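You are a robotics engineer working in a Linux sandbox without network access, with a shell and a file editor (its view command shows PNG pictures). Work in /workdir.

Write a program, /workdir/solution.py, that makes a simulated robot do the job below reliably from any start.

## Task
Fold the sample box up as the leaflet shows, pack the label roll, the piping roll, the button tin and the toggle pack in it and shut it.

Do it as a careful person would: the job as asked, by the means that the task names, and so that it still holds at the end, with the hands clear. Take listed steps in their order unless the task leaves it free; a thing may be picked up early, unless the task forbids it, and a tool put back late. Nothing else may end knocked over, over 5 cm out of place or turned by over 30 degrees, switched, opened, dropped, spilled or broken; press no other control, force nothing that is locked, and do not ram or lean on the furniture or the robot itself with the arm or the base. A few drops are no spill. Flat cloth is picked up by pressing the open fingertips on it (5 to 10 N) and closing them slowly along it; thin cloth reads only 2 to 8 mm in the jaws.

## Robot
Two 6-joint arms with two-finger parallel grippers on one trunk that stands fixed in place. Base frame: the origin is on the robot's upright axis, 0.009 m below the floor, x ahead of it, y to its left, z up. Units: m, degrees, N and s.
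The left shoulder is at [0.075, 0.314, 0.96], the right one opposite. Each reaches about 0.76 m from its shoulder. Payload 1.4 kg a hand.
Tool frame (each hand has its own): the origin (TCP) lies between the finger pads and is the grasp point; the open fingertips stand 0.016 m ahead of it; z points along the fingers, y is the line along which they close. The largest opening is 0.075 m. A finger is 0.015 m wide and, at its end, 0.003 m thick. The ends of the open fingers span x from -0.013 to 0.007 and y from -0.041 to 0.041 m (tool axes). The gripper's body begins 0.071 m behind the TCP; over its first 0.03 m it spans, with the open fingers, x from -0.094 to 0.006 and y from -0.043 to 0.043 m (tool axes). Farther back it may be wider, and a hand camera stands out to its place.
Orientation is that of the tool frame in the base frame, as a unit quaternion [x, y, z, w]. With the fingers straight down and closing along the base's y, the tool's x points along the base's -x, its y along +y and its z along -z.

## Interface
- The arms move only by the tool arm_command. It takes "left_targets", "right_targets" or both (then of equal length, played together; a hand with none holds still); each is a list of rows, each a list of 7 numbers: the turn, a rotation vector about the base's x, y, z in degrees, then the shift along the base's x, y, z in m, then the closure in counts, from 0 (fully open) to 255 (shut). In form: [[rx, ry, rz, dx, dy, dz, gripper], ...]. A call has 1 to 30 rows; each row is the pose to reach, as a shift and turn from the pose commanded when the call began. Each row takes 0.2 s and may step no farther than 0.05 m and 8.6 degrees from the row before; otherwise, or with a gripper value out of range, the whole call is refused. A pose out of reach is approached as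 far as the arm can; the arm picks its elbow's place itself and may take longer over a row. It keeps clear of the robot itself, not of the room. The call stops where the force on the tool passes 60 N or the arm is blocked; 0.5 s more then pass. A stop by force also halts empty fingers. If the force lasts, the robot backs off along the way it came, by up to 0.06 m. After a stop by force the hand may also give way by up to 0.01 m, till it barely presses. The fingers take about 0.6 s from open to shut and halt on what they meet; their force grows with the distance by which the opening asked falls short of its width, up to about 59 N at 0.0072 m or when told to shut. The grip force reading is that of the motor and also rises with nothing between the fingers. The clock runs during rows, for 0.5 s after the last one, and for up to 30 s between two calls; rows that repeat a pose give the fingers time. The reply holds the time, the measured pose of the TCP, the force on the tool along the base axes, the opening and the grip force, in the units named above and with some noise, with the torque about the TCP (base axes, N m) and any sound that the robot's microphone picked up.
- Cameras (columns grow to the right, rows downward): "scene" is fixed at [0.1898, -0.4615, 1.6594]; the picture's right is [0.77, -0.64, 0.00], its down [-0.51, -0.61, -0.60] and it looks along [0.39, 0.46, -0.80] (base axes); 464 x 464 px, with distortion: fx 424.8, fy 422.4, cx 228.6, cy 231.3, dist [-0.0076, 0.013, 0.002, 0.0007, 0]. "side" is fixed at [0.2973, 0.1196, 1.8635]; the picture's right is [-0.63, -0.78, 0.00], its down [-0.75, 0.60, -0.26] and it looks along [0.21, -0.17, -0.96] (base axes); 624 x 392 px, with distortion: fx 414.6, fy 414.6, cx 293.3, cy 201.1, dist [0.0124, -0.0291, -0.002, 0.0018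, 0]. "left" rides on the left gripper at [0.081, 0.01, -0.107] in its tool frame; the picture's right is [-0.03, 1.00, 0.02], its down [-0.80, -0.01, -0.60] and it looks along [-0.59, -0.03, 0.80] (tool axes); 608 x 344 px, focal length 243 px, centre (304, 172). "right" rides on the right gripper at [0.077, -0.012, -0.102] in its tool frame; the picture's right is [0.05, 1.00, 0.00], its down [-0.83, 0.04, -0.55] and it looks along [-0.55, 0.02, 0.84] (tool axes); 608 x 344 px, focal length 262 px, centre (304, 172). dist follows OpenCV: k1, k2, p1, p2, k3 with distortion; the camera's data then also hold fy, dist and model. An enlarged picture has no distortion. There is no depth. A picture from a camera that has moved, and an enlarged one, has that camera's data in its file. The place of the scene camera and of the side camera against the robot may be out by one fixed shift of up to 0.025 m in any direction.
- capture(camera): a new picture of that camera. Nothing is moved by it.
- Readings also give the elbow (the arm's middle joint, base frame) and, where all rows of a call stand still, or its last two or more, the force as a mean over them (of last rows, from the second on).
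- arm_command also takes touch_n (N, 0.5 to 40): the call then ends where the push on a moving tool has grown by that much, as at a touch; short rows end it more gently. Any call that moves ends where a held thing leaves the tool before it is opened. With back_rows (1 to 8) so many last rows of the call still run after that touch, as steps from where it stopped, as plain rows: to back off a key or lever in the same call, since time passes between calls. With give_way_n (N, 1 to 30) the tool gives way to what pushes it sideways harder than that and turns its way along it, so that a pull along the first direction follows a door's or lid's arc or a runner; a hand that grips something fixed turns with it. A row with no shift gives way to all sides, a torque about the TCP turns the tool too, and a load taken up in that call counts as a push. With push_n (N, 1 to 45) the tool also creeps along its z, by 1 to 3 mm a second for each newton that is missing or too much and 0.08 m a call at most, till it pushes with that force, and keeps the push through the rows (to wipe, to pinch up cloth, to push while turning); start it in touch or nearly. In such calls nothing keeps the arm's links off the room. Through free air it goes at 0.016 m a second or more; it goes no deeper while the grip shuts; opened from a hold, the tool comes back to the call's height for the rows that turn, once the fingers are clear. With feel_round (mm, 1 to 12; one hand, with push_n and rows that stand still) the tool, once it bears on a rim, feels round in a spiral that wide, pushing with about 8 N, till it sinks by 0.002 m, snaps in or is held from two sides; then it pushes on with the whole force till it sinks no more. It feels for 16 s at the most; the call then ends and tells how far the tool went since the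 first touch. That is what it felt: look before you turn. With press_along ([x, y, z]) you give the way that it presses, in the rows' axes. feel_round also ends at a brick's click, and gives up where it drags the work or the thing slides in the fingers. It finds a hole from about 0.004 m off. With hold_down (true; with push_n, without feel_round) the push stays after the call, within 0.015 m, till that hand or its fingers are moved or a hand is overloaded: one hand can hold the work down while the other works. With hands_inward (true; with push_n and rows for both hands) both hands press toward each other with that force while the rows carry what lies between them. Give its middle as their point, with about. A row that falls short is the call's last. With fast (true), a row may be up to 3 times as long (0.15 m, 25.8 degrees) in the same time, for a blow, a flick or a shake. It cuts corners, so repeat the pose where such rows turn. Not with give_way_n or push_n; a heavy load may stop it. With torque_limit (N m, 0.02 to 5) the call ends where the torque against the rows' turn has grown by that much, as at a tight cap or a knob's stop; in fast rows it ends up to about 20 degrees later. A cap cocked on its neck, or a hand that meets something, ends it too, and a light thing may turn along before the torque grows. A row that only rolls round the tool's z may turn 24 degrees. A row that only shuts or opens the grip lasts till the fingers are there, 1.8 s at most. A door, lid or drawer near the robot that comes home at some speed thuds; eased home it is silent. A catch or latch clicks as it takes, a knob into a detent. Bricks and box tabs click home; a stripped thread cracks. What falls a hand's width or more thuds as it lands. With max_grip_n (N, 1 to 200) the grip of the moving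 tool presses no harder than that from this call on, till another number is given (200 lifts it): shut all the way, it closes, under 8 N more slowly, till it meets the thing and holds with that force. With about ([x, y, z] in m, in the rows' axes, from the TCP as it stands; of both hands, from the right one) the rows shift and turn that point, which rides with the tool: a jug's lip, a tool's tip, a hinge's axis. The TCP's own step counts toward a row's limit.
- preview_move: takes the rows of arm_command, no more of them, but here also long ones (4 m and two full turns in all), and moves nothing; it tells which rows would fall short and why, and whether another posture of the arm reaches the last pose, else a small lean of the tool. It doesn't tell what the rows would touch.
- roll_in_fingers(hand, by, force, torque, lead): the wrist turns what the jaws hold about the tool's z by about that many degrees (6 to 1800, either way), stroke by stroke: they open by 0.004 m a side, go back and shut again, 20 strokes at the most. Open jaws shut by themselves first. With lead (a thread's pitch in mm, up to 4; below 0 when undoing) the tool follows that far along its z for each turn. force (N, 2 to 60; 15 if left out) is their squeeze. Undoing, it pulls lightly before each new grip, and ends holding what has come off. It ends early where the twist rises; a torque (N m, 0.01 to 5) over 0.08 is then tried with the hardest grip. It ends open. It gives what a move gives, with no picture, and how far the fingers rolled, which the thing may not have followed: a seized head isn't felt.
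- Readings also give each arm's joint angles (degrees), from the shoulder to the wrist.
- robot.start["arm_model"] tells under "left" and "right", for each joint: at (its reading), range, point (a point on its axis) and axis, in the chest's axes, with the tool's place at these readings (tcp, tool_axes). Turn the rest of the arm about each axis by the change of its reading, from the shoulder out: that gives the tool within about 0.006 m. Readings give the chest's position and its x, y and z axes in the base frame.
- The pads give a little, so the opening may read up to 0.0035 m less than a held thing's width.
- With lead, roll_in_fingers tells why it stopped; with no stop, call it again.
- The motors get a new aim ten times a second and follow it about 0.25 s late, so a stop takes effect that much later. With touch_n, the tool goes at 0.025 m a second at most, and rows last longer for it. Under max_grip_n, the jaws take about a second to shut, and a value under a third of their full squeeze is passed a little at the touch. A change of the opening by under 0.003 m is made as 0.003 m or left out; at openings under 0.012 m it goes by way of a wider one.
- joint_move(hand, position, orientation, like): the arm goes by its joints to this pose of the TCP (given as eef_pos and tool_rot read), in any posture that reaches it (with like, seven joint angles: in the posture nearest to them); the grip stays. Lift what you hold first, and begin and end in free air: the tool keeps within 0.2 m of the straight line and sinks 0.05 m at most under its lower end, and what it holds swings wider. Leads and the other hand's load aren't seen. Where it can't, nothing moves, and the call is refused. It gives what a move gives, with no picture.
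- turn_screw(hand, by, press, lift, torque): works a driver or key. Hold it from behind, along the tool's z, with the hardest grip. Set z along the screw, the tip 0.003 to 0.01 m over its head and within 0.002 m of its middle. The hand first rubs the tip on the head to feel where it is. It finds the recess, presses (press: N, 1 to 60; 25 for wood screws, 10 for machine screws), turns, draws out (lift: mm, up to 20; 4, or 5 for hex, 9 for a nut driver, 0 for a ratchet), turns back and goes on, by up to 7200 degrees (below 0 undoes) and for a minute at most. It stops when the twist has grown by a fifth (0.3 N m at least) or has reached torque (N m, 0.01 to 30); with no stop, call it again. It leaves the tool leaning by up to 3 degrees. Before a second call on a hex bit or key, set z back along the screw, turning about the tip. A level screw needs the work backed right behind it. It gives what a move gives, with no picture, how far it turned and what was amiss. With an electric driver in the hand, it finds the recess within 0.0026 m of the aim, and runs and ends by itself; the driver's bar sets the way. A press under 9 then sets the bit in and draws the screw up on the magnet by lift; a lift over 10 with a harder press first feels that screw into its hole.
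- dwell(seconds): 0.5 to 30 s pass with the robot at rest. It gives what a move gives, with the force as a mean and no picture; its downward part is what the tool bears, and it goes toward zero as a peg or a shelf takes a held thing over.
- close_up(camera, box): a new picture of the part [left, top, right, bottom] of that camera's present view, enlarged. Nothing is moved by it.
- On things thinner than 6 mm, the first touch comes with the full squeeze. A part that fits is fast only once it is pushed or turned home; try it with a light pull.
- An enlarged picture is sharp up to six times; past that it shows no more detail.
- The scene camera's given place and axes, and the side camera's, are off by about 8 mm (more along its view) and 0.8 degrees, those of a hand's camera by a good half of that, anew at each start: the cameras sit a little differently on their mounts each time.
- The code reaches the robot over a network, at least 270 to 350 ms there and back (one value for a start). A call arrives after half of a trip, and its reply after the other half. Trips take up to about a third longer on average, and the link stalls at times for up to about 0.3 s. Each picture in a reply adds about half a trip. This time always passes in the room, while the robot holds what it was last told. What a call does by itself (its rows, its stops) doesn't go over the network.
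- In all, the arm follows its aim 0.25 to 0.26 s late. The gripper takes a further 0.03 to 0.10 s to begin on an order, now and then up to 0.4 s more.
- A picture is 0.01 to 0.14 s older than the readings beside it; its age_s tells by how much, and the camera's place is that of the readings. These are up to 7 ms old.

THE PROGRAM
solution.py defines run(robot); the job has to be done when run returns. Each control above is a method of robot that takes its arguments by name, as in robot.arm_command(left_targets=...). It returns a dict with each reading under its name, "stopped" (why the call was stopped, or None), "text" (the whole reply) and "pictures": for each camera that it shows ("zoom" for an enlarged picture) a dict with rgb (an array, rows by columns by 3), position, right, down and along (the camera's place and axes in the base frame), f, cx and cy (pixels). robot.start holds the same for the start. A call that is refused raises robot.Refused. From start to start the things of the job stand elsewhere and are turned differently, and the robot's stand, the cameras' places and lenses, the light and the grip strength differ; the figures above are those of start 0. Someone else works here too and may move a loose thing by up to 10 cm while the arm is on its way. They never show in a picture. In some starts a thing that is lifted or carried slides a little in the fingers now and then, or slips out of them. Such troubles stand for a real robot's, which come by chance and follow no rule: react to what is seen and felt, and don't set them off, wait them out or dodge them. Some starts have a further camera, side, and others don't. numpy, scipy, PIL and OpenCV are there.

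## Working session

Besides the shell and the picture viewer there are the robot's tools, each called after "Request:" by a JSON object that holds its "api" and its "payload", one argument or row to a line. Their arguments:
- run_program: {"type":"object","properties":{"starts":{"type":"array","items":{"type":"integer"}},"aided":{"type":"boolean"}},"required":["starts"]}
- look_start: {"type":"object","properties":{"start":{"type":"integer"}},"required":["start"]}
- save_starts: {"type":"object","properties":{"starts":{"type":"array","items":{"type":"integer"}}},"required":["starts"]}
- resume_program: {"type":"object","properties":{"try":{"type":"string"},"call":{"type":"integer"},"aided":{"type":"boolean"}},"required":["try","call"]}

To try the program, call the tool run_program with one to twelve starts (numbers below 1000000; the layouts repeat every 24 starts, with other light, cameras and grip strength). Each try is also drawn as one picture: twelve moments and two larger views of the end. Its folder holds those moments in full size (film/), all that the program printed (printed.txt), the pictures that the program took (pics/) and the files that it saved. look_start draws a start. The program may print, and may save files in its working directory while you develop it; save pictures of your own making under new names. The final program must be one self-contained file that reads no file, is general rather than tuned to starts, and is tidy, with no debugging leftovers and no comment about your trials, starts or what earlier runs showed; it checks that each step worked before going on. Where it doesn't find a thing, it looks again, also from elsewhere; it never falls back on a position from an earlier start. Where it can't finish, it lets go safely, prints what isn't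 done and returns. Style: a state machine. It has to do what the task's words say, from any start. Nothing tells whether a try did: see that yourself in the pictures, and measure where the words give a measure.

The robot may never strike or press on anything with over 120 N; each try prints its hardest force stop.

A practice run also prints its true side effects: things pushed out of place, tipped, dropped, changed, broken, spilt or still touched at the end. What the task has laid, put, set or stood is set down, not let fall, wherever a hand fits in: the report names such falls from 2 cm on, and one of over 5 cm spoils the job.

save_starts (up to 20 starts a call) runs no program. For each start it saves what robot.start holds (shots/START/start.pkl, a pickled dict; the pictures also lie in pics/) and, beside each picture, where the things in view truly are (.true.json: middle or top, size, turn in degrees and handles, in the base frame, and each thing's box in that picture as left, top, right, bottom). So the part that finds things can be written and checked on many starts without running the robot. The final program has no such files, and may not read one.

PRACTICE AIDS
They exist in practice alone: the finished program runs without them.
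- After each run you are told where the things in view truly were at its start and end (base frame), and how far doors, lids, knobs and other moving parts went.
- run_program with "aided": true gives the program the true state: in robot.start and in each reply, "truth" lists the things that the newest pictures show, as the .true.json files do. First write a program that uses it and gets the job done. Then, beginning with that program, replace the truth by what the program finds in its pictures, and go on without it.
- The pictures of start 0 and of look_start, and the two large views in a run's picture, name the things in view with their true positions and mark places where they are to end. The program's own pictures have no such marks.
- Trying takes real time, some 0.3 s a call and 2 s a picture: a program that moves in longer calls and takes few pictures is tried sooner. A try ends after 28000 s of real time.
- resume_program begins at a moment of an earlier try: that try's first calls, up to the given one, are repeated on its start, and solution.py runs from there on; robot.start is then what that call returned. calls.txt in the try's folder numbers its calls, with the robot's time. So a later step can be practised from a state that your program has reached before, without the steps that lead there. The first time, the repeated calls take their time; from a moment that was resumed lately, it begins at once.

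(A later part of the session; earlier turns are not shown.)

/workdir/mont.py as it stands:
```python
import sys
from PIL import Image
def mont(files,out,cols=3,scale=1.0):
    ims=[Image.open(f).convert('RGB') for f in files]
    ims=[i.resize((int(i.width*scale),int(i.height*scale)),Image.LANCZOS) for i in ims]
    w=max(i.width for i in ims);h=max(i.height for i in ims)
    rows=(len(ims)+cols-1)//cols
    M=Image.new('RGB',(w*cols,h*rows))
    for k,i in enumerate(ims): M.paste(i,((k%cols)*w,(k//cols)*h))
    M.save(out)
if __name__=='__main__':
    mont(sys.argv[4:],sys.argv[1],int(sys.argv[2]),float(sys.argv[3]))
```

View /workdir/v/a.png

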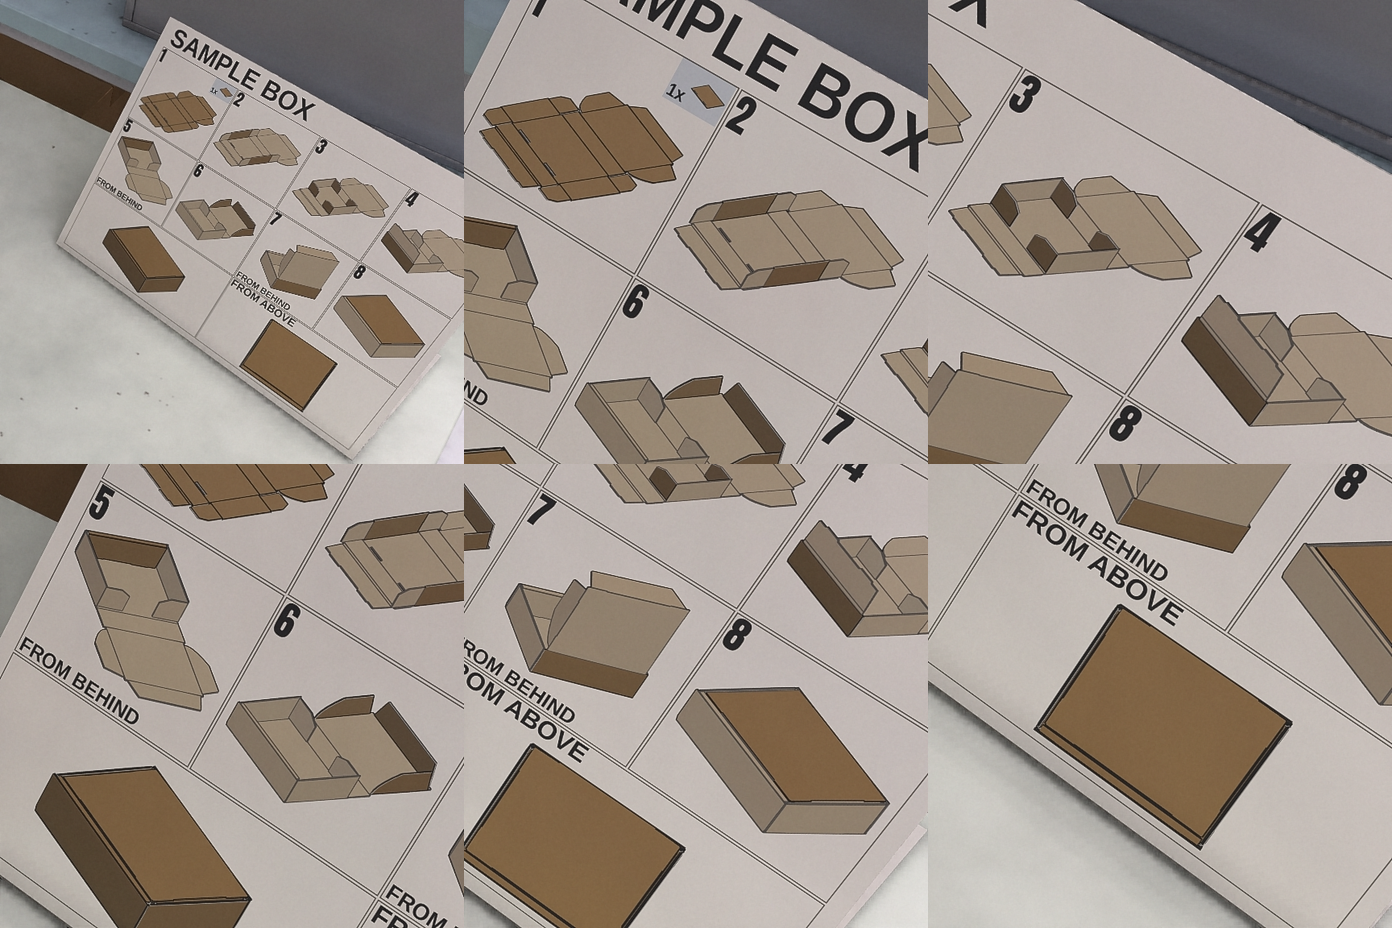

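View /workdir/v/b.png

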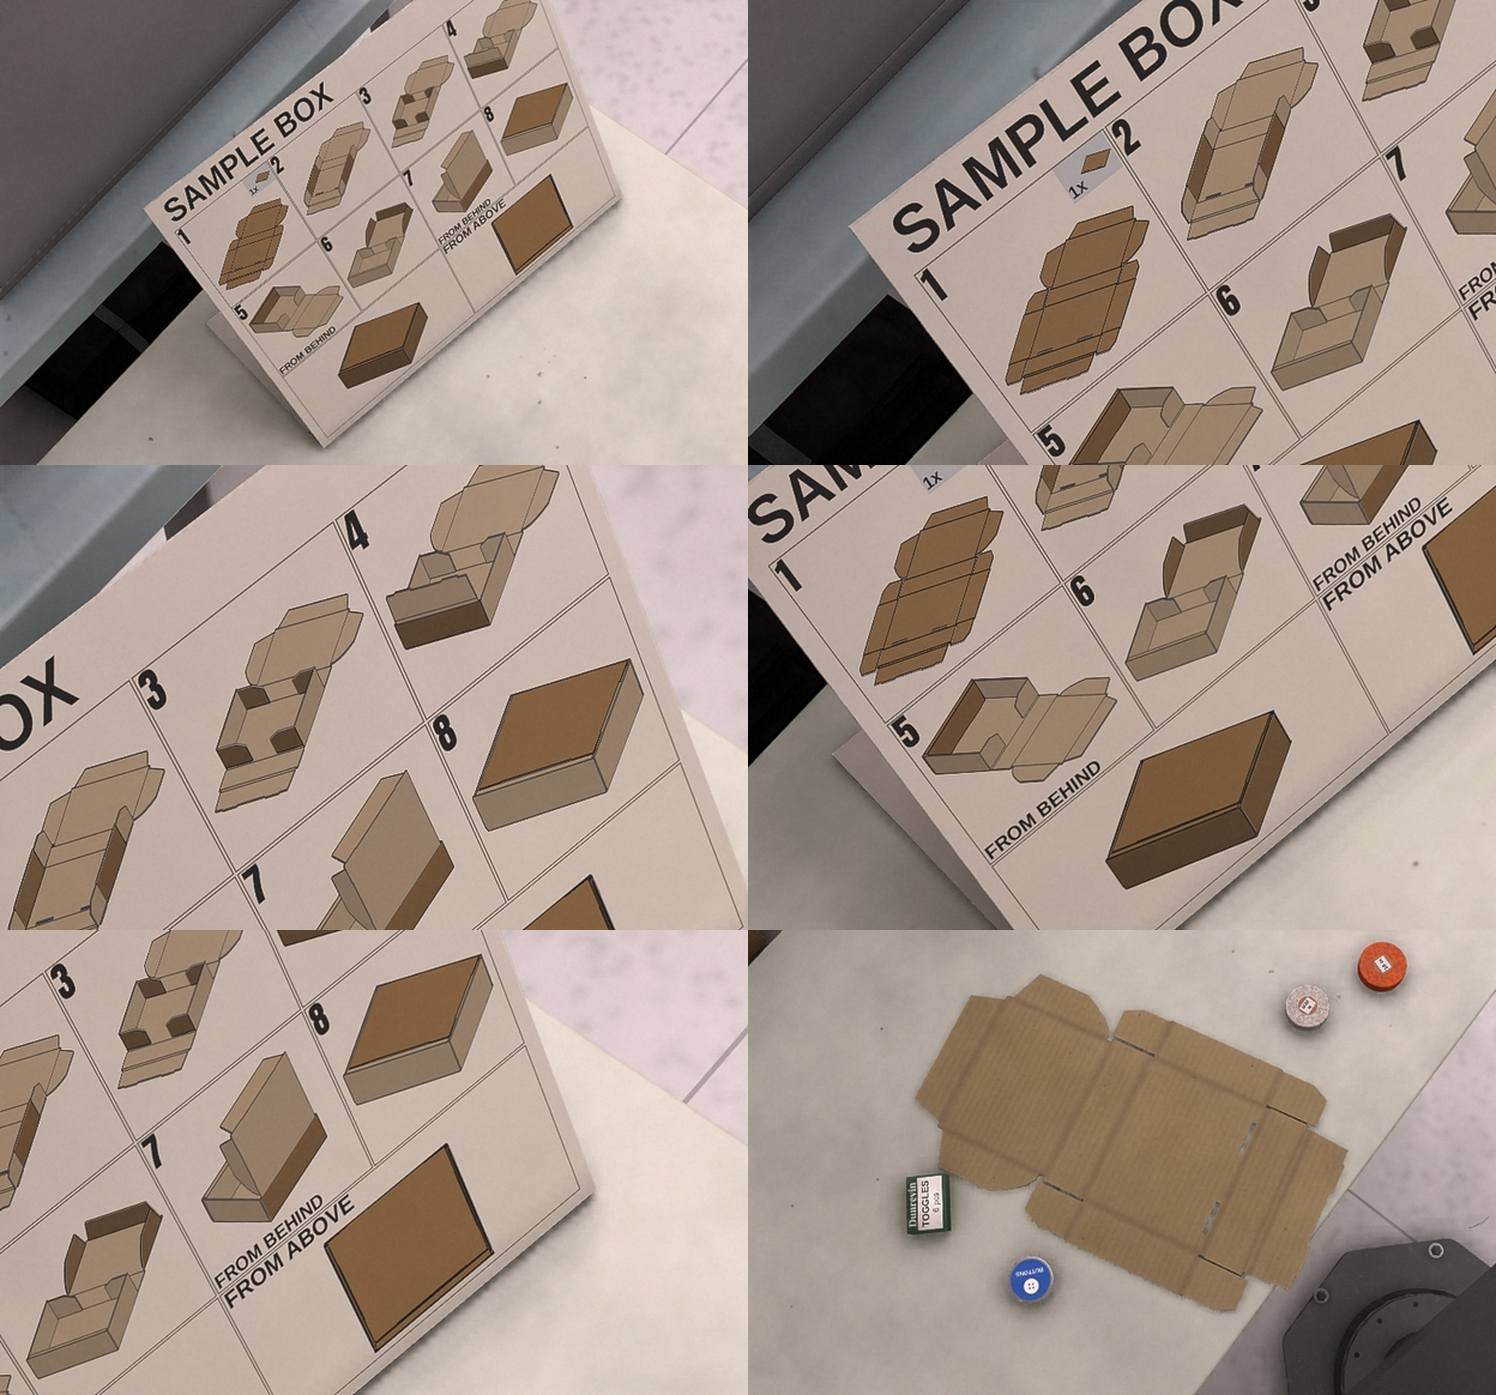

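View /workdir/runs/002_start0/film.png

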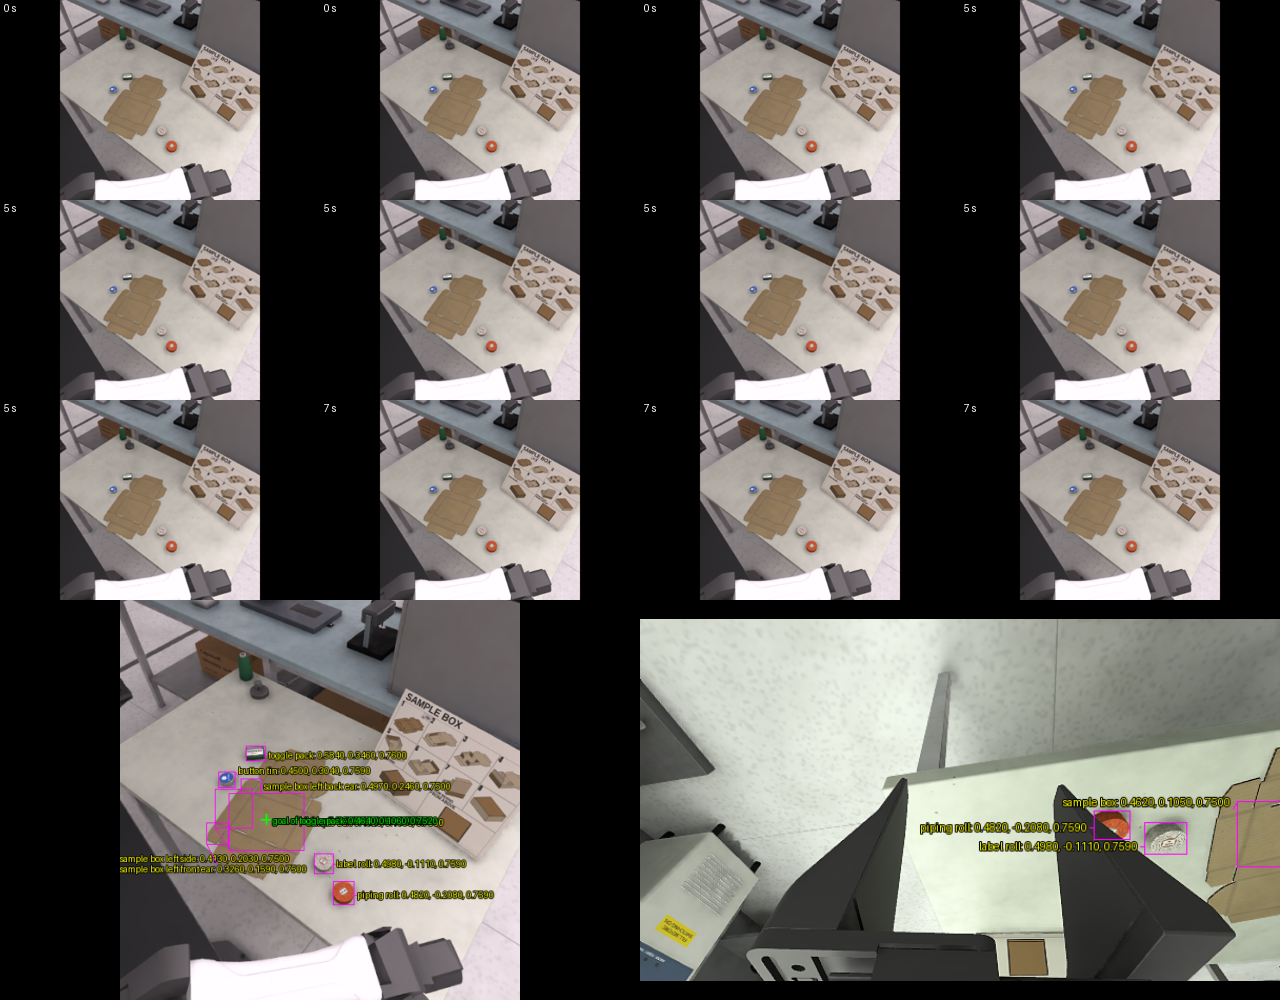

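```bash
cd /workdir && python3 mont.py v/a.png 4 0.9 $(for i in 0 1 2 3 4 5 6 7 8 9 10 11; do echo shots/$i/pics/000_scene.png; done); python3 mont.py v/b.png 3 0.85 $(for i in 0 1 2 3 4 5 6 7 8 9 10 11; do echo shots/$i/pics/000_side.png; done)
python3 - <<'EOF'
import json,pickle,glob
for i in range(12):
    T={}
    for f in glob.glob(f'shots/{i}/pics/*.true.json'):
        for t in json.load(open(f))['things']: T[t['name']]=t
    s=pickle.load(open(f'shots/{i}/start.pkl','rb'))
    print(i, s['left_eef_pos'],s['right_eef_pos'],s['chest position'])
    for n,t in T.items():
        print('   ',n,t.get('centre',t.get('top')),t.get('size'),t.get('yaw'),t.get('pivot',''),t.get('now',''))
    for c in ('scene','side'):
        p=s['pictures'][c]; print('   ',c,p['position'],p['along'],p['f'],p['rgb'].shape)
EOF
```

```text
0 [0.2292, 0.4978, 1.0098] [0.2911, -0.4216, 0.9575] [0.0, -0.0001, 0.96]
    sample box [0.462, 0.105, 0.75] [0.173, 0.143, 0.003] -63.0  
    label roll [0.498, -0.111, 0.759] None None  
    sample box inside [0.464, 0.106, 0.752] [0.146, 0.106] -63.0  
    piping roll [0.482, -0.208, 0.759] None None  
    button tin [0.45, 0.304, 0.759] [0.047, 0.047, 0.022] 62.0  
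    toggle pack [0.584, 0.346, 0.76] [0.06, 0.04, 0.022] -33.0  
    sample box left side [0.413, 0.203, 0.75] None None [0.423, 0.182, 0.75] 0.0
    sample box left front ear [0.326, 0.159, 0.75] None None [0.352, 0.173, 0.75] -0.0
    sample box left back ear [0.497, 0.246, 0.75] None None [0.473, 0.234, 0.75] 0.0
    scene [ 0.1898 -0.4615  1.6594] [ 0.3873  0.4617 -0.798 ] 424.8 (464, 464, 3)
    side [0.2973 0.1196 1.8635] [ 0.2053 -0.1651 -0.9647] 414.6 (392, 624, 3)
1 [0.2559, 0.0883, 1.0155] [0.3295, -0.2147, 0.9879] [-0.0001, 0.0001, 0.9599]
    sample box [0.499, 0.02, 0.744] [0.173, 0.143, 0.003] 130.0  
    label roll [0.508, -0.382, 0.753] None None  
    sample box inside [0.498, 0.019, 0.746] [0.146, 0.106] 130.0  
    piping roll [0.294, 0.119, 0.752] None None  
    button tin [0.308, -0.298, 0.753] [0.052, 0.052, 0.02] -124.0  
    toggle pack [0.474, 0.223, 0.753] [0.058, 0.039, 0.02] 146.0  
    sample box lid flap [0.292, -0.154, 0.744] None None [0.307, -0.142, 0.744] 0.0
    sample box left lid wing [0.42, -0.177, 0.744] None None [0.411, -0.162, 0.744] 0.0
    sample box lid [0.358, -0.099, 0.744] None None [0.409, -0.056, 0.744] 0.0
    sample box right back ear [0.356, 0.043, 0.744] None None [0.376, 0.061, 0.744] 0.0
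    sample box right lid wing [0.291, -0.025, 0.744] None None [0.305, -0.037, 0.744] 0.0
    sample box left back ear [0.498, -0.125, 0.744] None None [0.519, -0.108, 0.744] 0.0
    sample box back wall [0.427, -0.041, 0.744] None None [0.445, -0.026, 0.744] -0.0
    sample box right side [0.428, 0.104, 0.744] None None [0.444, 0.086, 0.744] 0.0
    sample box right front ear [0.503, 0.167, 0.744] None None [0.48, 0.149, 0.744] -0.0
    sample box left side [0.57, -0.064, 0.744] None None [0.555, -0.046, 0.744] 0.0
    scene [ 0.907  -0.2293  1.6699] [-0.5595  0.0496 -0.8273] 345.5 (464, 464, 3)
    side [ 0.0674 -0.6475  1.6718] [ 0.3682  0.5128 -0.7755] 498.5 (392, 624, 3)
2 [0.2601, 0.0855, 1.0046] [0.3136, -0.2388, 0.9486] [0.0002, 0.0001, 0.9601]
    sample box [0.395, -0.072, 0.741] [0.173, 0.143, 0.003] -75.0  
    label roll [0.477, 0.178, 0.75] None None  
    sample box inside [0.397, -0.071, 0.742] [0.146, 0.106] -75.0  
    piping roll [0.305, 0.258, 0.75] None None  
    button tin [0.242, -0.261, 0.749] [0.054, 0.054, 0.019] 76.0  
    toggle pack [0.202, -0.356, 0.749] [0.058, 0.039, 0.019] -4.0  
    sample box right front ear [0.33, -0.203, 0.741] None None [0.358, -0.196, 0.741] -0.0
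    sample box right side [0.424, -0.178, 0.741] None None [0.418, -0.155, 0.741] 0.0
    sample box wall top [0.277, -0.103, 0.741] None None [0.281, -0.102, 0.741] -0.0
    sample box inner wall [0.252, -0.11, 0.741] None None [0.274, -0.104, 0.741] 0.0
    sample box front wall [0.303, -0.096, 0.741] None None [0.326, -0.09, 0.741] -0.0
    sample box left front ear [0.273, 0.01, 0.741] None None [0.301, 0.018, 0.741] -0.0
    sample box left side [0.367, 0.035, 0.741] None None [0.373, 0.012, 0.741] 0.0
    sample box right back ear [0.515, -0.153, 0.741] None None [0.49, -0.161, 0.741] 0.0
    sample box left back ear [0.459, 0.059, 0.741] None None [0.433, 0.053, 0.741] 0.0
    sample box back wall [0.487, -0.047, 0.741] None None [0.465, -0.053, 0.741] -0.0
    scene [0.9952 0.1882 1.481 ] [-0.6588 -0.3288 -0.6766] 370.4 (464, 464, 3)
    side [ 0.073  -0.1243  1.8342] [ 0.1991 -0.0355 -0.9793] 508.2 (392, 624, 3)
3 [0.3019, 0.1448, 1.0011] [0.3658, -0.2053, 0.9657] [-0.0, 0.0001, 0.9601]
    sample box [0.417, -0.001, 0.735] [0.173, 0.143, 0.003] 137.0  
    label roll [0.392, 0.245, 0.743] None None  
    sample box inside [0.416, -0.002, 0.737] [0.146, 0.106] 137.0  
    piping roll [0.238, 0.158, 0.743] None None  
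    button tin [0.612, -0.267, 0.744] [0.053, 0.053, 0.021] -94.0  
    toggle pack [0.538, -0.157, 0.744] [0.066, 0.045, 0.021] 81.0  
    sample box left lid wing [0.36, -0.206, 0.735] None None [0.349, -0.192, 0.735] 0.0
    sample box left back ear [0.432, -0.145, 0.735] None None [0.451, -0.127, 0.735] 0.0
    sample box lid [0.29, -0.135, 0.735] None None [0.336, -0.087, 0.735] 0.0
    sample box lid flap [0.231, -0.198, 0.735] None None [0.244, -0.184, 0.735] 0.0
    sample box back wall [0.352, -0.07, 0.735] None None [0.368, -0.053, 0.735] -0.0
    sample box right side [0.337, 0.075, 0.735] None None [0.354, 0.059, 0.735] 0.0
    sample box right front ear [0.404, 0.145, 0.735] None None [0.384, 0.125, 0.735] -0.0
    sample box left side [0.497, -0.077, 0.735] None None [0.48, -0.06, 0.735] 0.0
    sample box right back ear [0.272, 0.006, 0.735] None None [0.29, 0.026, 0.735] 0.0
    sample box right lid wing [0.215, -0.069, 0.735] None None [0.23, -0.079, 0.735] 0.0
    scene [ 0.321  -0.9259  1.4451] [ 0.116   0.7771 -0.6186] 416.8 (464, 464, 3)
    side [ 0.0413 -0.0768  1.7991] [ 0.3936 -0.0519 -0.9178] 534.7 (392, 624, 3)
4 [0.2942, 0.1611, 0.9741] [0.3581, -0.162, 0.9422] [-0.0001, -0.0001, 0.96]
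    sample box [0.449, 0.05, 0.732] [0.173, 0.143, 0.003] -105.0  
    label roll [0.387, -0.375, 0.741] None None  
    sample box inside [0.451, 0.049, 0.734] [0.146, 0.106] -105.0  
    piping roll [0.368, -0.205, 0.741] None None  
    button tin [0.266, 0.217, 0.741] [0.053, 0.053, 0.019] 17.0  
    toggle pack [0.411, 0.26, 0.741] [0.062, 0.042, 0.02] 160.0  
    sample box right side [0.421, -0.057, 0.732] None None [0.427, -0.034, 0.732] 0.0
    sample box right front ear [0.326, -0.031, 0.732] None None [0.354, -0.04, 0.732] -0.0
    sample box inner wall [0.305, 0.088, 0.732] None None [0.328, 0.082, 0.732] 0.0
    sample box left front ear [0.383, 0.181, 0.732] None None [0.411, 0.174, 0.732] -0.0
    sample box wall top [0.331, 0.081, 0.732] None None [0.334, 0.08, 0.732] -0.0
    sample box front wall [0.357, 0.074, 0.732] None None [0.38, 0.068, 0.732] -0.0
    sample box right back ear [0.512, -0.081, 0.732] None None [0.486, -0.075, 0.732] 0.0
    sample box left side [0.477, 0.156, 0.732] None None [0.471, 0.133, 0.732] 0.0
    sample box right lid wing [0.605, -0.095, 0.732] None None [0.607, -0.077, 0.732] 0.0
    sample box back wall [0.541, 0.025, 0.732] None None [0.518, 0.031, 0.732] -0.0
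    scene [ 0.1661 -1.2075  1.5175] [ 0.2748  0.7909 -0.5467] 596.8 (464, 464, 3)
    side [ 0.2298 -0.3164  1.7902] [ 0.2344  0.1704 -0.9571] 508.5 (392, 624, 3)
5 [0.3458, 0.4975, 0.9512] [0.2807, -0.1795, 1.0002] [-0.0001, -0.0001, 0.9602]
    sample box [0.415, -0.014, 0.74] [0.173, 0.143, 0.003] -107.0  
    label roll [0.584, 0.181, 0.749] None None  
    sample box inside [0.417, -0.014, 0.742] [0.146, 0.106] -107.0  
    piping roll [0.396, -0.407, 0.748] None None  
    button tin [0.453, 0.201, 0.749] [0.052, 0.052, 0.02] -133.0  
    toggle pack [0.341, -0.236, 0.749] [0.06, 0.041, 0.019] -10.0  
    sample box right front ear [0.29, -0.091, 0.74] None None [0.318, -0.1, 0.74] -0.0
    sample box right side [0.383, -0.119, 0.74] None None [0.39, -0.097, 0.74] 0.0
    sample box right back ear [0.474, -0.146, 0.74] None None [0.449, -0.14, 0.74] 0.0
    sample box front wall [0.324, 0.013, 0.74] None None [0.346, 0.007, 0.74] -0.0
    sample box wall top [0.298, 0.021, 0.74] None None [0.301, 0.02, 0.74] -0.0
    sample box inner wall [0.273, 0.029, 0.74] None None [0.295, 0.022, 0.74] 0.0
    sample box back wall [0.506, -0.041, 0.74] None None [0.484, -0.034, 0.74] -0.0
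    sample box right lid wing [0.567, -0.163, 0.74] None None [0.569, -0.146, 0.74] 0.0
    sample box left front ear [0.353, 0.119, 0.74] None None [0.381, 0.112, 0.74] -0.0
    sample box left side [0.447, 0.092, 0.74] None None [0.44, 0.069, 0.74] 0.0
    scene [ 0.3214 -0.7698  1.6254] [ 0.1103  0.5429 -0.8325] 473.1 (464, 464, 3)
    side [ 0.5487 -0.1129  1.9194] [-0.0841 -0.1089 -0.9905] 391.3 (392, 624, 3)
6 [0.2845, 0.4295, 1.0151] [0.3428, -0.1929, 0.9533] [0.0, 0.0001, 0.9602]
    sample box [0.48, -0.082, 0.746] [0.173, 0.143, 0.003] -54.0  
    label roll [0.549, -0.304, 0.754] None None  
    sample box inside [0.481, -0.081, 0.747] [0.146, 0.106] -54.0  
    piping roll [0.63, 0.17, 0.753] None None  
    button tin [0.373, 0.173, 0.753] [0.046, 0.046, 0.019] 82.0  
    toggle pack [0.402, -0.308, 0.754] [0.057, 0.039, 0.019] -110.0  
    sample box inner wall [0.36, -0.17, 0.746] None None [0.379, -0.156, 0.746] 0.0
    sample box wall top [0.381, -0.155, 0.746] None None [0.384, -0.152, 0.746] -0.0
    sample box front wall [0.403, -0.139, 0.746] None None [0.422, -0.125, 0.746] -0.0
    sample box right front ear [0.466, -0.229, 0.746] None None [0.49, -0.212, 0.746] -0.0
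    sample box left front ear [0.336, -0.051, 0.746] None None [0.36, -0.033, 0.746] -0.0
    sample box right side [0.545, -0.171, 0.746] None None [0.531, -0.152, 0.746] 0.0
    sample box left side [0.415, 0.006, 0.746] None None [0.429, -0.013, 0.746] 0.0
    sample box back wall [0.557, -0.026, 0.746] None None [0.538, -0.04, 0.746] -0.0
    sample box right back ear [0.621, -0.115, 0.746] None None [0.6, -0.132, 0.746] 0.0
    sample box left back ear [0.492, 0.062, 0.746] None None [0.47, 0.047, 0.746] 0.0
    scene [0.2604 0.4969 1.6713] [ 0.1631 -0.5207 -0.838 ] 380.6 (464, 464, 3)
    side [ 1.7000e-03 -3.5510e-01  2.1487e+00] [ 0.3738  0.2056 -0.9044] 540.0 (392, 624, 3)
7 [0.3072, 0.2505, 1.0241] [0.2699, -0.0366, 0.9432] [0.0002, -0.0001, 0.9598]
    sample box [0.438, 0.131, 0.735] [0.173, 0.143, 0.003] 104.0  
    label roll [0.278, -0.112, 0.743] None None  
    sample box inside [0.436, 0.131, 0.736] [0.146, 0.106] 104.0  
    piping roll [0.493, -0.031, 0.743] None None  
    button tin [0.231, 0.362, 0.743] [0.049, 0.049, 0.019] 156.0  
    toggle pack [0.462, 0.396, 0.743] [0.059, 0.04, 0.019] -172.0  
    sample box left lid wing [0.279, -0.011, 0.735] None None [0.278, 0.007, 0.735] 0.0
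    sample box left back ear [0.372, 0.002, 0.735] None None [0.398, 0.007, 0.735] 0.0
    sample box lid [0.258, 0.087, 0.735] None None [0.323, 0.103, 0.735] -0.0
    sample box lid flap [0.175, 0.066, 0.735] None None [0.194, 0.07, 0.735] -0.0
    sample box back wall [0.345, 0.108, 0.735] None None [0.368, 0.114, 0.735] -0.0
    sample box right back ear [0.319, 0.215, 0.735] None None [0.345, 0.222, 0.735] 0.0
    sample box left side [0.464, 0.024, 0.735] None None [0.459, 0.047, 0.735] 0.0
    sample box right lid wing [0.231, 0.183, 0.735] None None [0.238, 0.166, 0.735] 0.0
    sample box right side [0.411, 0.238, 0.735] None None [0.417, 0.215, 0.735] 0.0
    sample box right front ear [0.506, 0.262, 0.735] None None [0.477, 0.255, 0.735] -0.0
    scene [ 0.9779 -0.0593  1.5397] [-0.6481  0.085  -0.7568] 359.4 (464, 464, 3)
    side [0.1628 0.2314 1.7223] [ 0.3069 -0.1244 -0.9436] 429.8 (392, 624, 3)
8 [0.2707, 0.0338, 0.9954] [0.3057, -0.2473, 0.9463] [0.0002, -0.0001, 0.96]
    sample box [0.456, -0.117, 0.738] [0.173, 0.143, 0.003] -123.0  
    label roll [0.535, 0.1, 0.747] None None  
    sample box inside [0.457, -0.118, 0.74] [0.146, 0.106] -123.0  
    piping roll [0.34, -0.315, 0.747] None None  
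    button tin [0.535, -0.464, 0.747] [0.052, 0.052, 0.02] 4.0  
    toggle pack [0.376, 0.151, 0.746] [0.063, 0.043, 0.019] 140.0  
    sample box right front ear [0.314, -0.157, 0.738] None None [0.338, -0.174, 0.738] -0.0
    sample box right side [0.396, -0.21, 0.738] None None [0.409, -0.19, 0.738] 0.0
    sample box right back ear [0.476, -0.261, 0.738] None None [0.453, -0.247, 0.738] 0.0
    sample box inner wall [0.331, -0.037, 0.738] None None [0.35, -0.05, 0.738] 0.0
    sample box wall top [0.353, -0.051, 0.738] None None [0.356, -0.053, 0.738] -0.0
    sample box front wall [0.375, -0.066, 0.738] None None [0.395, -0.079, 0.738] -0.0
    sample box left front ear [0.433, 0.028, 0.738] None None [0.458, 0.013, 0.738] -0.0
    sample box back wall [0.536, -0.169, 0.738] None None [0.516, -0.156, 0.738] -0.0
    sample box right lid wing [0.56, -0.303, 0.738] None None [0.568, -0.286, 0.738] 0.0
    sample box left side [0.515, -0.024, 0.738] None None [0.502, -0.044, 0.738] 0.0
    scene [ 0.1675 -0.9272  1.4826] [ 0.3135  0.6258 -0.7142] 500.0 (464, 464, 3)
    side [ 0.1671 -0.3105  1.8001] [ 0.2806  0.1091 -0.9536] 445.0 (392, 624, 3)
9 [0.3364, 0.2098, 0.9823] [0.321, -0.0831, 0.9599] [0.0, 0.0, 0.96]
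    sample box [0.41, 0.056, 0.75] [0.173, 0.143, 0.003] -53.0  
    label roll [0.233, 0.354, 0.759] None None  
    sample box inside [0.412, 0.057, 0.752] [0.146, 0.106] -53.0  
    piping roll [0.238, 0.169, 0.758] None None  
    button tin [0.323, -0.165, 0.758] [0.046, 0.046, 0.019] 25.0  
    toggle pack [0.357, -0.281, 0.76] [0.062, 0.042, 0.022] 160.0  
    sample box inner wall [0.292, -0.033, 0.75] None None [0.31, -0.019, 0.75] 0.0
    sample box wall top [0.313, -0.017, 0.75] None None [0.316, -0.015, 0.75] -0.0
    sample box right front ear [0.399, -0.09, 0.75] None None [0.423, -0.073, 0.75] -0.0
    sample box front wall [0.334, -0.001, 0.75] None None [0.353, 0.013, 0.75] -0.0
    sample box left side [0.344, 0.144, 0.75] None None [0.358, 0.125, 0.75] 0.0
    sample box left back ear [0.42, 0.201, 0.75] None None [0.398, 0.186, 0.75] 0.0
    sample box right side [0.477, -0.032, 0.75] None None [0.462, -0.013, 0.75] 0.0
    sample box left front ear [0.266, 0.086, 0.75] None None [0.289, 0.104, 0.75] -0.0
    sample box left lid wing [0.501, 0.249, 0.75] None None [0.509, 0.234, 0.75] 0.0
    sample box back wall [0.486, 0.114, 0.75] None None [0.468, 0.1, 0.75] -0.0
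    scene [ 0.1604 -1.1643  1.6243] [ 0.2154  0.7722 -0.5978] 514.6 (464, 464, 3)
    side [ 0.2766 -0.2537  2.2295] [ 0.0913  0.0583 -0.9941] 540.0 (392, 624, 3)
10 [0.2929, 0.1581, 0.996] [0.3103, -0.1151, 0.9406] [0.0001, -0.0, 0.9599]
    sample box [0.397, 0.045, 0.732] [0.173, 0.143, 0.003] -85.0  
    label roll [0.398, 0.234, 0.74] None None  
    sample box inside [0.398, 0.045, 0.733] [0.146, 0.106] -85.0  
    piping roll [0.46, -0.33, 0.74] None None  
    button tin [0.245, 0.232, 0.74] [0.053, 0.053, 0.02] 116.0  
    toggle pack [0.421, -0.2, 0.74] [0.058, 0.04, 0.02] -164.0  
    sample box right front ear [0.309, -0.073, 0.732] None None [0.338, -0.071, 0.732] -0.0
    sample box right side [0.406, -0.065, 0.732] None None [0.404, -0.041, 0.732] 0.0
    sample box front wall [0.302, 0.036, 0.732] None None [0.325, 0.039, 0.732] -0.0
    sample box wall top [0.275, 0.034, 0.732] None None [0.278, 0.034, 0.732] -0.0
    sample box inner wall [0.249, 0.032, 0.732] None None [0.272, 0.034, 0.732] 0.0
    sample box left front ear [0.29, 0.146, 0.732] None None [0.319, 0.149, 0.732] -0.0
    sample box left side [0.387, 0.155, 0.732] None None [0.389, 0.131, 0.732] 0.0
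    sample box right back ear [0.501, -0.056, 0.732] None None [0.474, -0.06, 0.732] 0.0
    sample box back wall [0.492, 0.053, 0.732] None None [0.468, 0.051, 0.732] -0.0
    sample box left back ear [0.481, 0.163, 0.732] None None [0.455, 0.161, 0.732] 0.0
    scene [0.9299 0.3031 1.5076] [-0.5071 -0.4525 -0.7336] 396.4 (464, 464, 3)
    side [ 0.3833 -0.7269  1.5338] [ 0.0899  0.5951 -0.7986] 534.7 (392, 624, 3)
11 [0.3414, 0.1966, 0.9509] [0.2571, -0.082, 1.0109] [0.0001, 0.0, 0.9599]
    sample box [0.559, 0.123, 0.742] [0.173, 0.143, 0.003] 146.0  
    label roll [0.358, 0.287, 0.751] None None  
    sample box inside [0.558, 0.121, 0.744] [0.146, 0.106] 146.0  
    piping roll [0.339, 0.141, 0.75] None None  
    button tin [0.535, -0.245, 0.75] [0.052, 0.052, 0.02] 101.0  
    toggle pack [0.355, -0.246, 0.75] [0.062, 0.042, 0.019] 117.0  
    sample box right back ear [0.415, 0.105, 0.742] None None [0.429, 0.128, 0.742] 0.0
    sample box right side [0.467, 0.184, 0.742] None None [0.487, 0.171, 0.742] 0.0
    sample box right lid wing [0.371, 0.022, 0.742] None None [0.388, 0.014, 0.742] 0.0
    sample box right front ear [0.521, 0.265, 0.742] None None [0.504, 0.241, 0.742] -0.0
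    sample box lid flap [0.408, -0.102, 0.742] None None [0.419, -0.086, 0.742] 0.0
    sample box back wall [0.506, 0.044, 0.742] None None [0.519, 0.063, 0.742] -0.0
    sample box lid [0.456, -0.031, 0.742] None None [0.493, 0.024, 0.742] 0.0
    sample box front wall [0.612, 0.202, 0.742] None None [0.598, 0.182, 0.742] -0.0
    sample box wall top [0.627, 0.224, 0.742] None None [0.625, 0.221, 0.742] -0.0
    sample box inner wall [0.641, 0.246, 0.742] None None [0.628, 0.227, 0.742] 0.0
    scene [-0.1393 -1.0784  1.5221] [ 0.4477  0.7481 -0.4897] 534.5 (464, 464, 3)
    side [-0.0107 -0.3583  2.095 ] [ 0.3859  0.1692 -0.9069] 540.0 (392, 624, 3)
```

View /workdir/v/a.png

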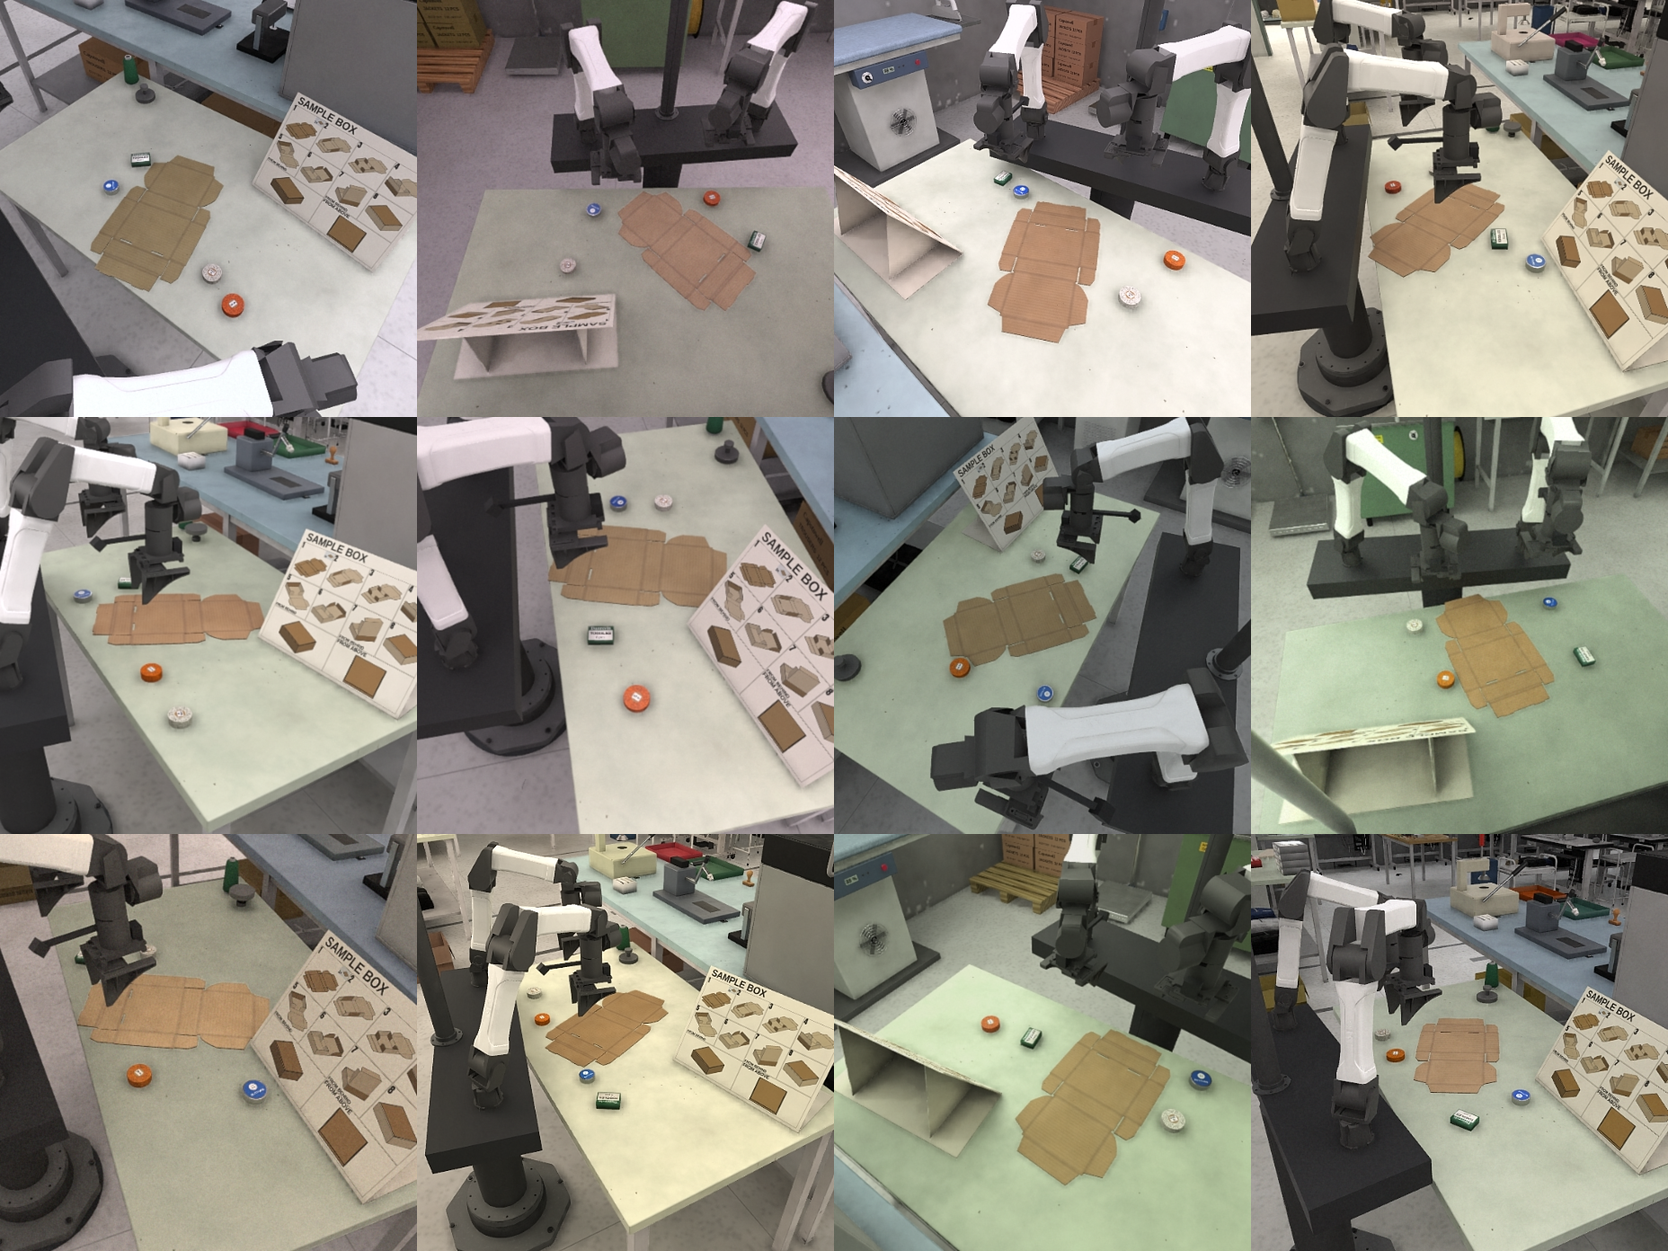

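View /workdir/v/b.png

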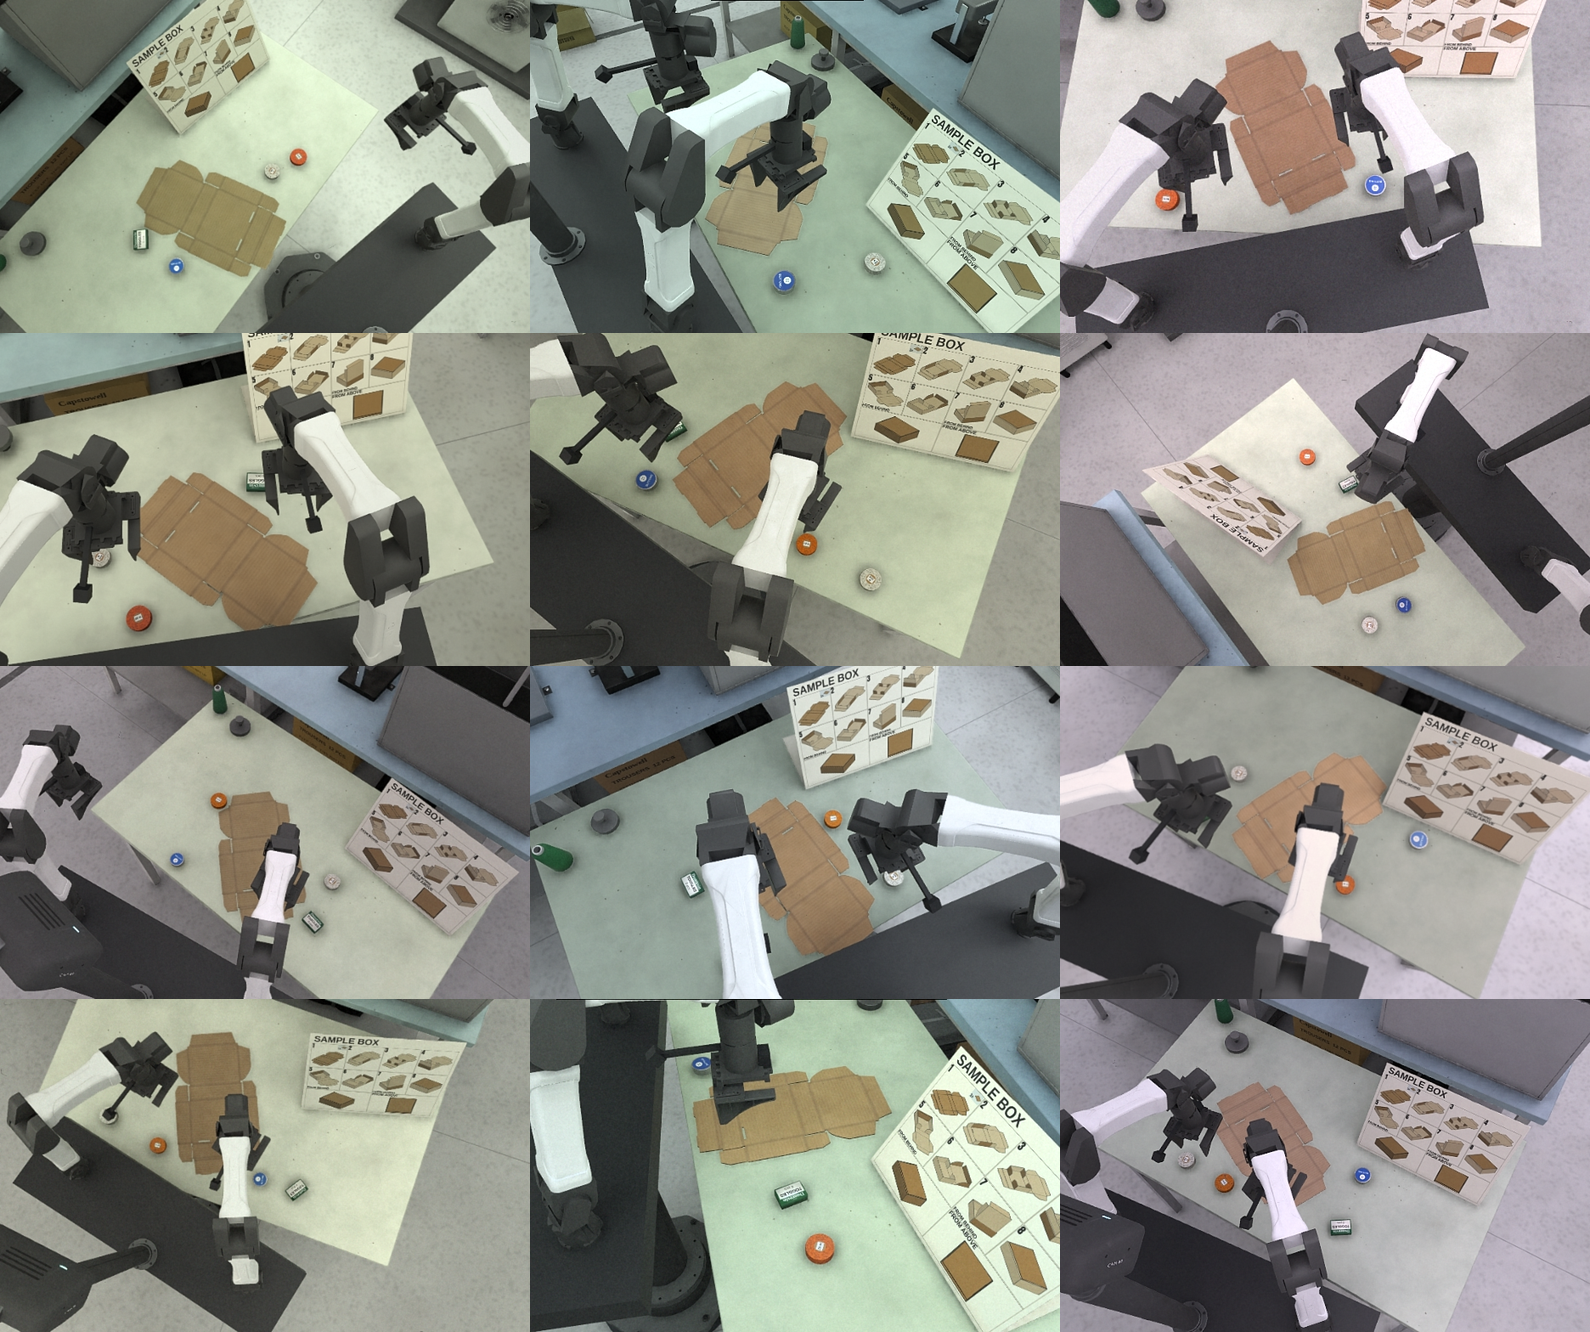

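```bash
cd /workdir && python3 - <<'EOF'
import json,pickle,glob,numpy as np
from collections import defaultdict
A=defaultdict(lambda: defaultdict(list)); ex={}
for i in range(12):
    T={}
    for f in glob.glob(f'shots/{i}/pics/*.true.json'):
        for t in json.load(open(f))['things']: T[t['name']]=t
    b=T['sample box']; c=np.array(b['centre']); 
    # refine yaw from parts
    a=np.radians(b['yaw']); R=np.array([[np.cos(a),-np.sin(a),0],[np.sin(a),np.cos(a),0],[0,0,1]])
    for n,t in T.items():
        if 'pivot' in t:
            ex[n]=t['shut_open']
            A[n]['c'].append(R.T@(np.array(t['centre'])-c)); A[n]['p'].append(R.T@(np.array(t['pivot'])-c)); A[n]['ax'].append(R.T@np.array(t['axis'])/1000)
            for h in t.get('handles',[]): A[n]['h'].append(R.T@(np.array(h)-c))
np.set_printoptions(precision=1,suppress=True)
for n in A:
    print(n,ex[n],len(A[n]['c']),{k:(np.mean(v,0)*1000).round(1).tolist() for k,v in A[n].items()}, (np.std(A[n]['p'],0)*1000))
EOF
```

```text
sample box left side [90.0, 0.0] 11 {'c': [-110.1, -0.0, 0.0], 'p': [-86.4, -0.2, 0.0], 'ax': [0.0, 1.0, 0.0]} [0.3 0.4 0. ]
sample box left front ear [90.0, 0.0] 8 {'c': [-109.8, -97.5, 0.0], 'p': [-110.5, -68.3, 0.0], 'ax': [-1.0, -0.0, 0.0], 'h': [-100.1, -120.2, 0.0]} [0.4 0.7 0. ]
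sample box left back ear [90.0, 0.0] 8 {'c': [-109.7, 94.8, 0.0], 'p': [-110.6, 68.3, 0.0], 'ax': [1.0, -0.0, 0.0], 'h': [-100.3, 114.8, 0.0]} [0.4 0.7 0. ]
sample box lid flap [90.0, 0.0] 4 {'c': [0.3, 270.8, 0.0], 'p': [0.0, 251.5, 0.0], 'ax': [1.0, -0.0, 0.0], 'h': [0.1, 282.4, 0.0]} [1.  0.2 0. ]
sample box left lid wing [90.0, 0.0] 4 {'c': [-99.2, 188.4, 0.0], 'p': [-81.9, 185.5, 0.0], 'ax': [0.0, 1.0, 0.0], 'h': [-112.7, 199.0, 0.0]} [0.9 0.7 0. ]
sample box lid [90.0, 0.0] 4 {'c': [0.3, 184.9, 0.0], 'p': [0.1, 118.3, 0.0], 'ax': [1.0, -0.0, 0.0]} [0.6 0.4 0. ]
sample box right back ear [90.0, 0.0] 10 {'c': [109.8, 94.9, 0.0], 'p': [110.8, 68.1, 0.0], 'ax': [1.0, 0.0, 0.0], 'h': [105.5, 115.0, 0.0]} [0.3 0.7 0. ]
sample box right lid wing [90.0, 0.0] 7 {'c': [99.7, 188.4, 0.0], 'p': [81.6, 185.5, 0.0], 'ax': [0.0, -1.0, 0.0], 'h': [112.9, 199.3, 0.0]} [0.9 0.5 0. ]
sample box back wall [90.0, 0.0] 11 {'c': [-0.1, 95.2, 0.0], 'p': [-0.1, 71.8, 0.0], 'ax': [1.0, 0.0, 0.0]} [0.4 0.5 0. ]
sample box right side [90.0, 0.0] 11 {'c': [110.3, 0.2, 0.0], 'p': [86.5, 0.1, 0.0], 'ax': [0.0, -1.0, 0.0]} [0.3 0.5 0. ]
sample box right front ear [90.0, 0.0] 11 {'c': [110.2, -97.3, 0.0], 'p': [110.9, -68.1, 0.0], 'ax': [-1.0, -0.0, 0.0], 'h': [106.0, -120.1, 0.0]} [0.6 0.7 0. ]
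sample box wall top [90.0, 0.0] 8 {'c': [0.3, -122.1, 0.0], 'p': [0.4, -118.6, 0.0], 'ax': [-1.0, -0.0, 0.0]} [0.4 0.6 0. ]
sample box inner wall [90.0, 0.0] 8 {'c': [0.4, -148.3, 0.0], 'p': [0.4, -125.2, 0.0], 'ax': [-1.0, -0.0, 0.0], 'h': [0.6, -163.6, 0.0]} [0.6 0.2 0. ]
sample box front wall [90.0, 0.0] 8 {'c': [0.5, -95.3, 0.0], 'p': [0.3, -71.6, 0.0], 'ax': [-1.0, -0.0, 0.0]} [0.6 0.5 0. ]
```

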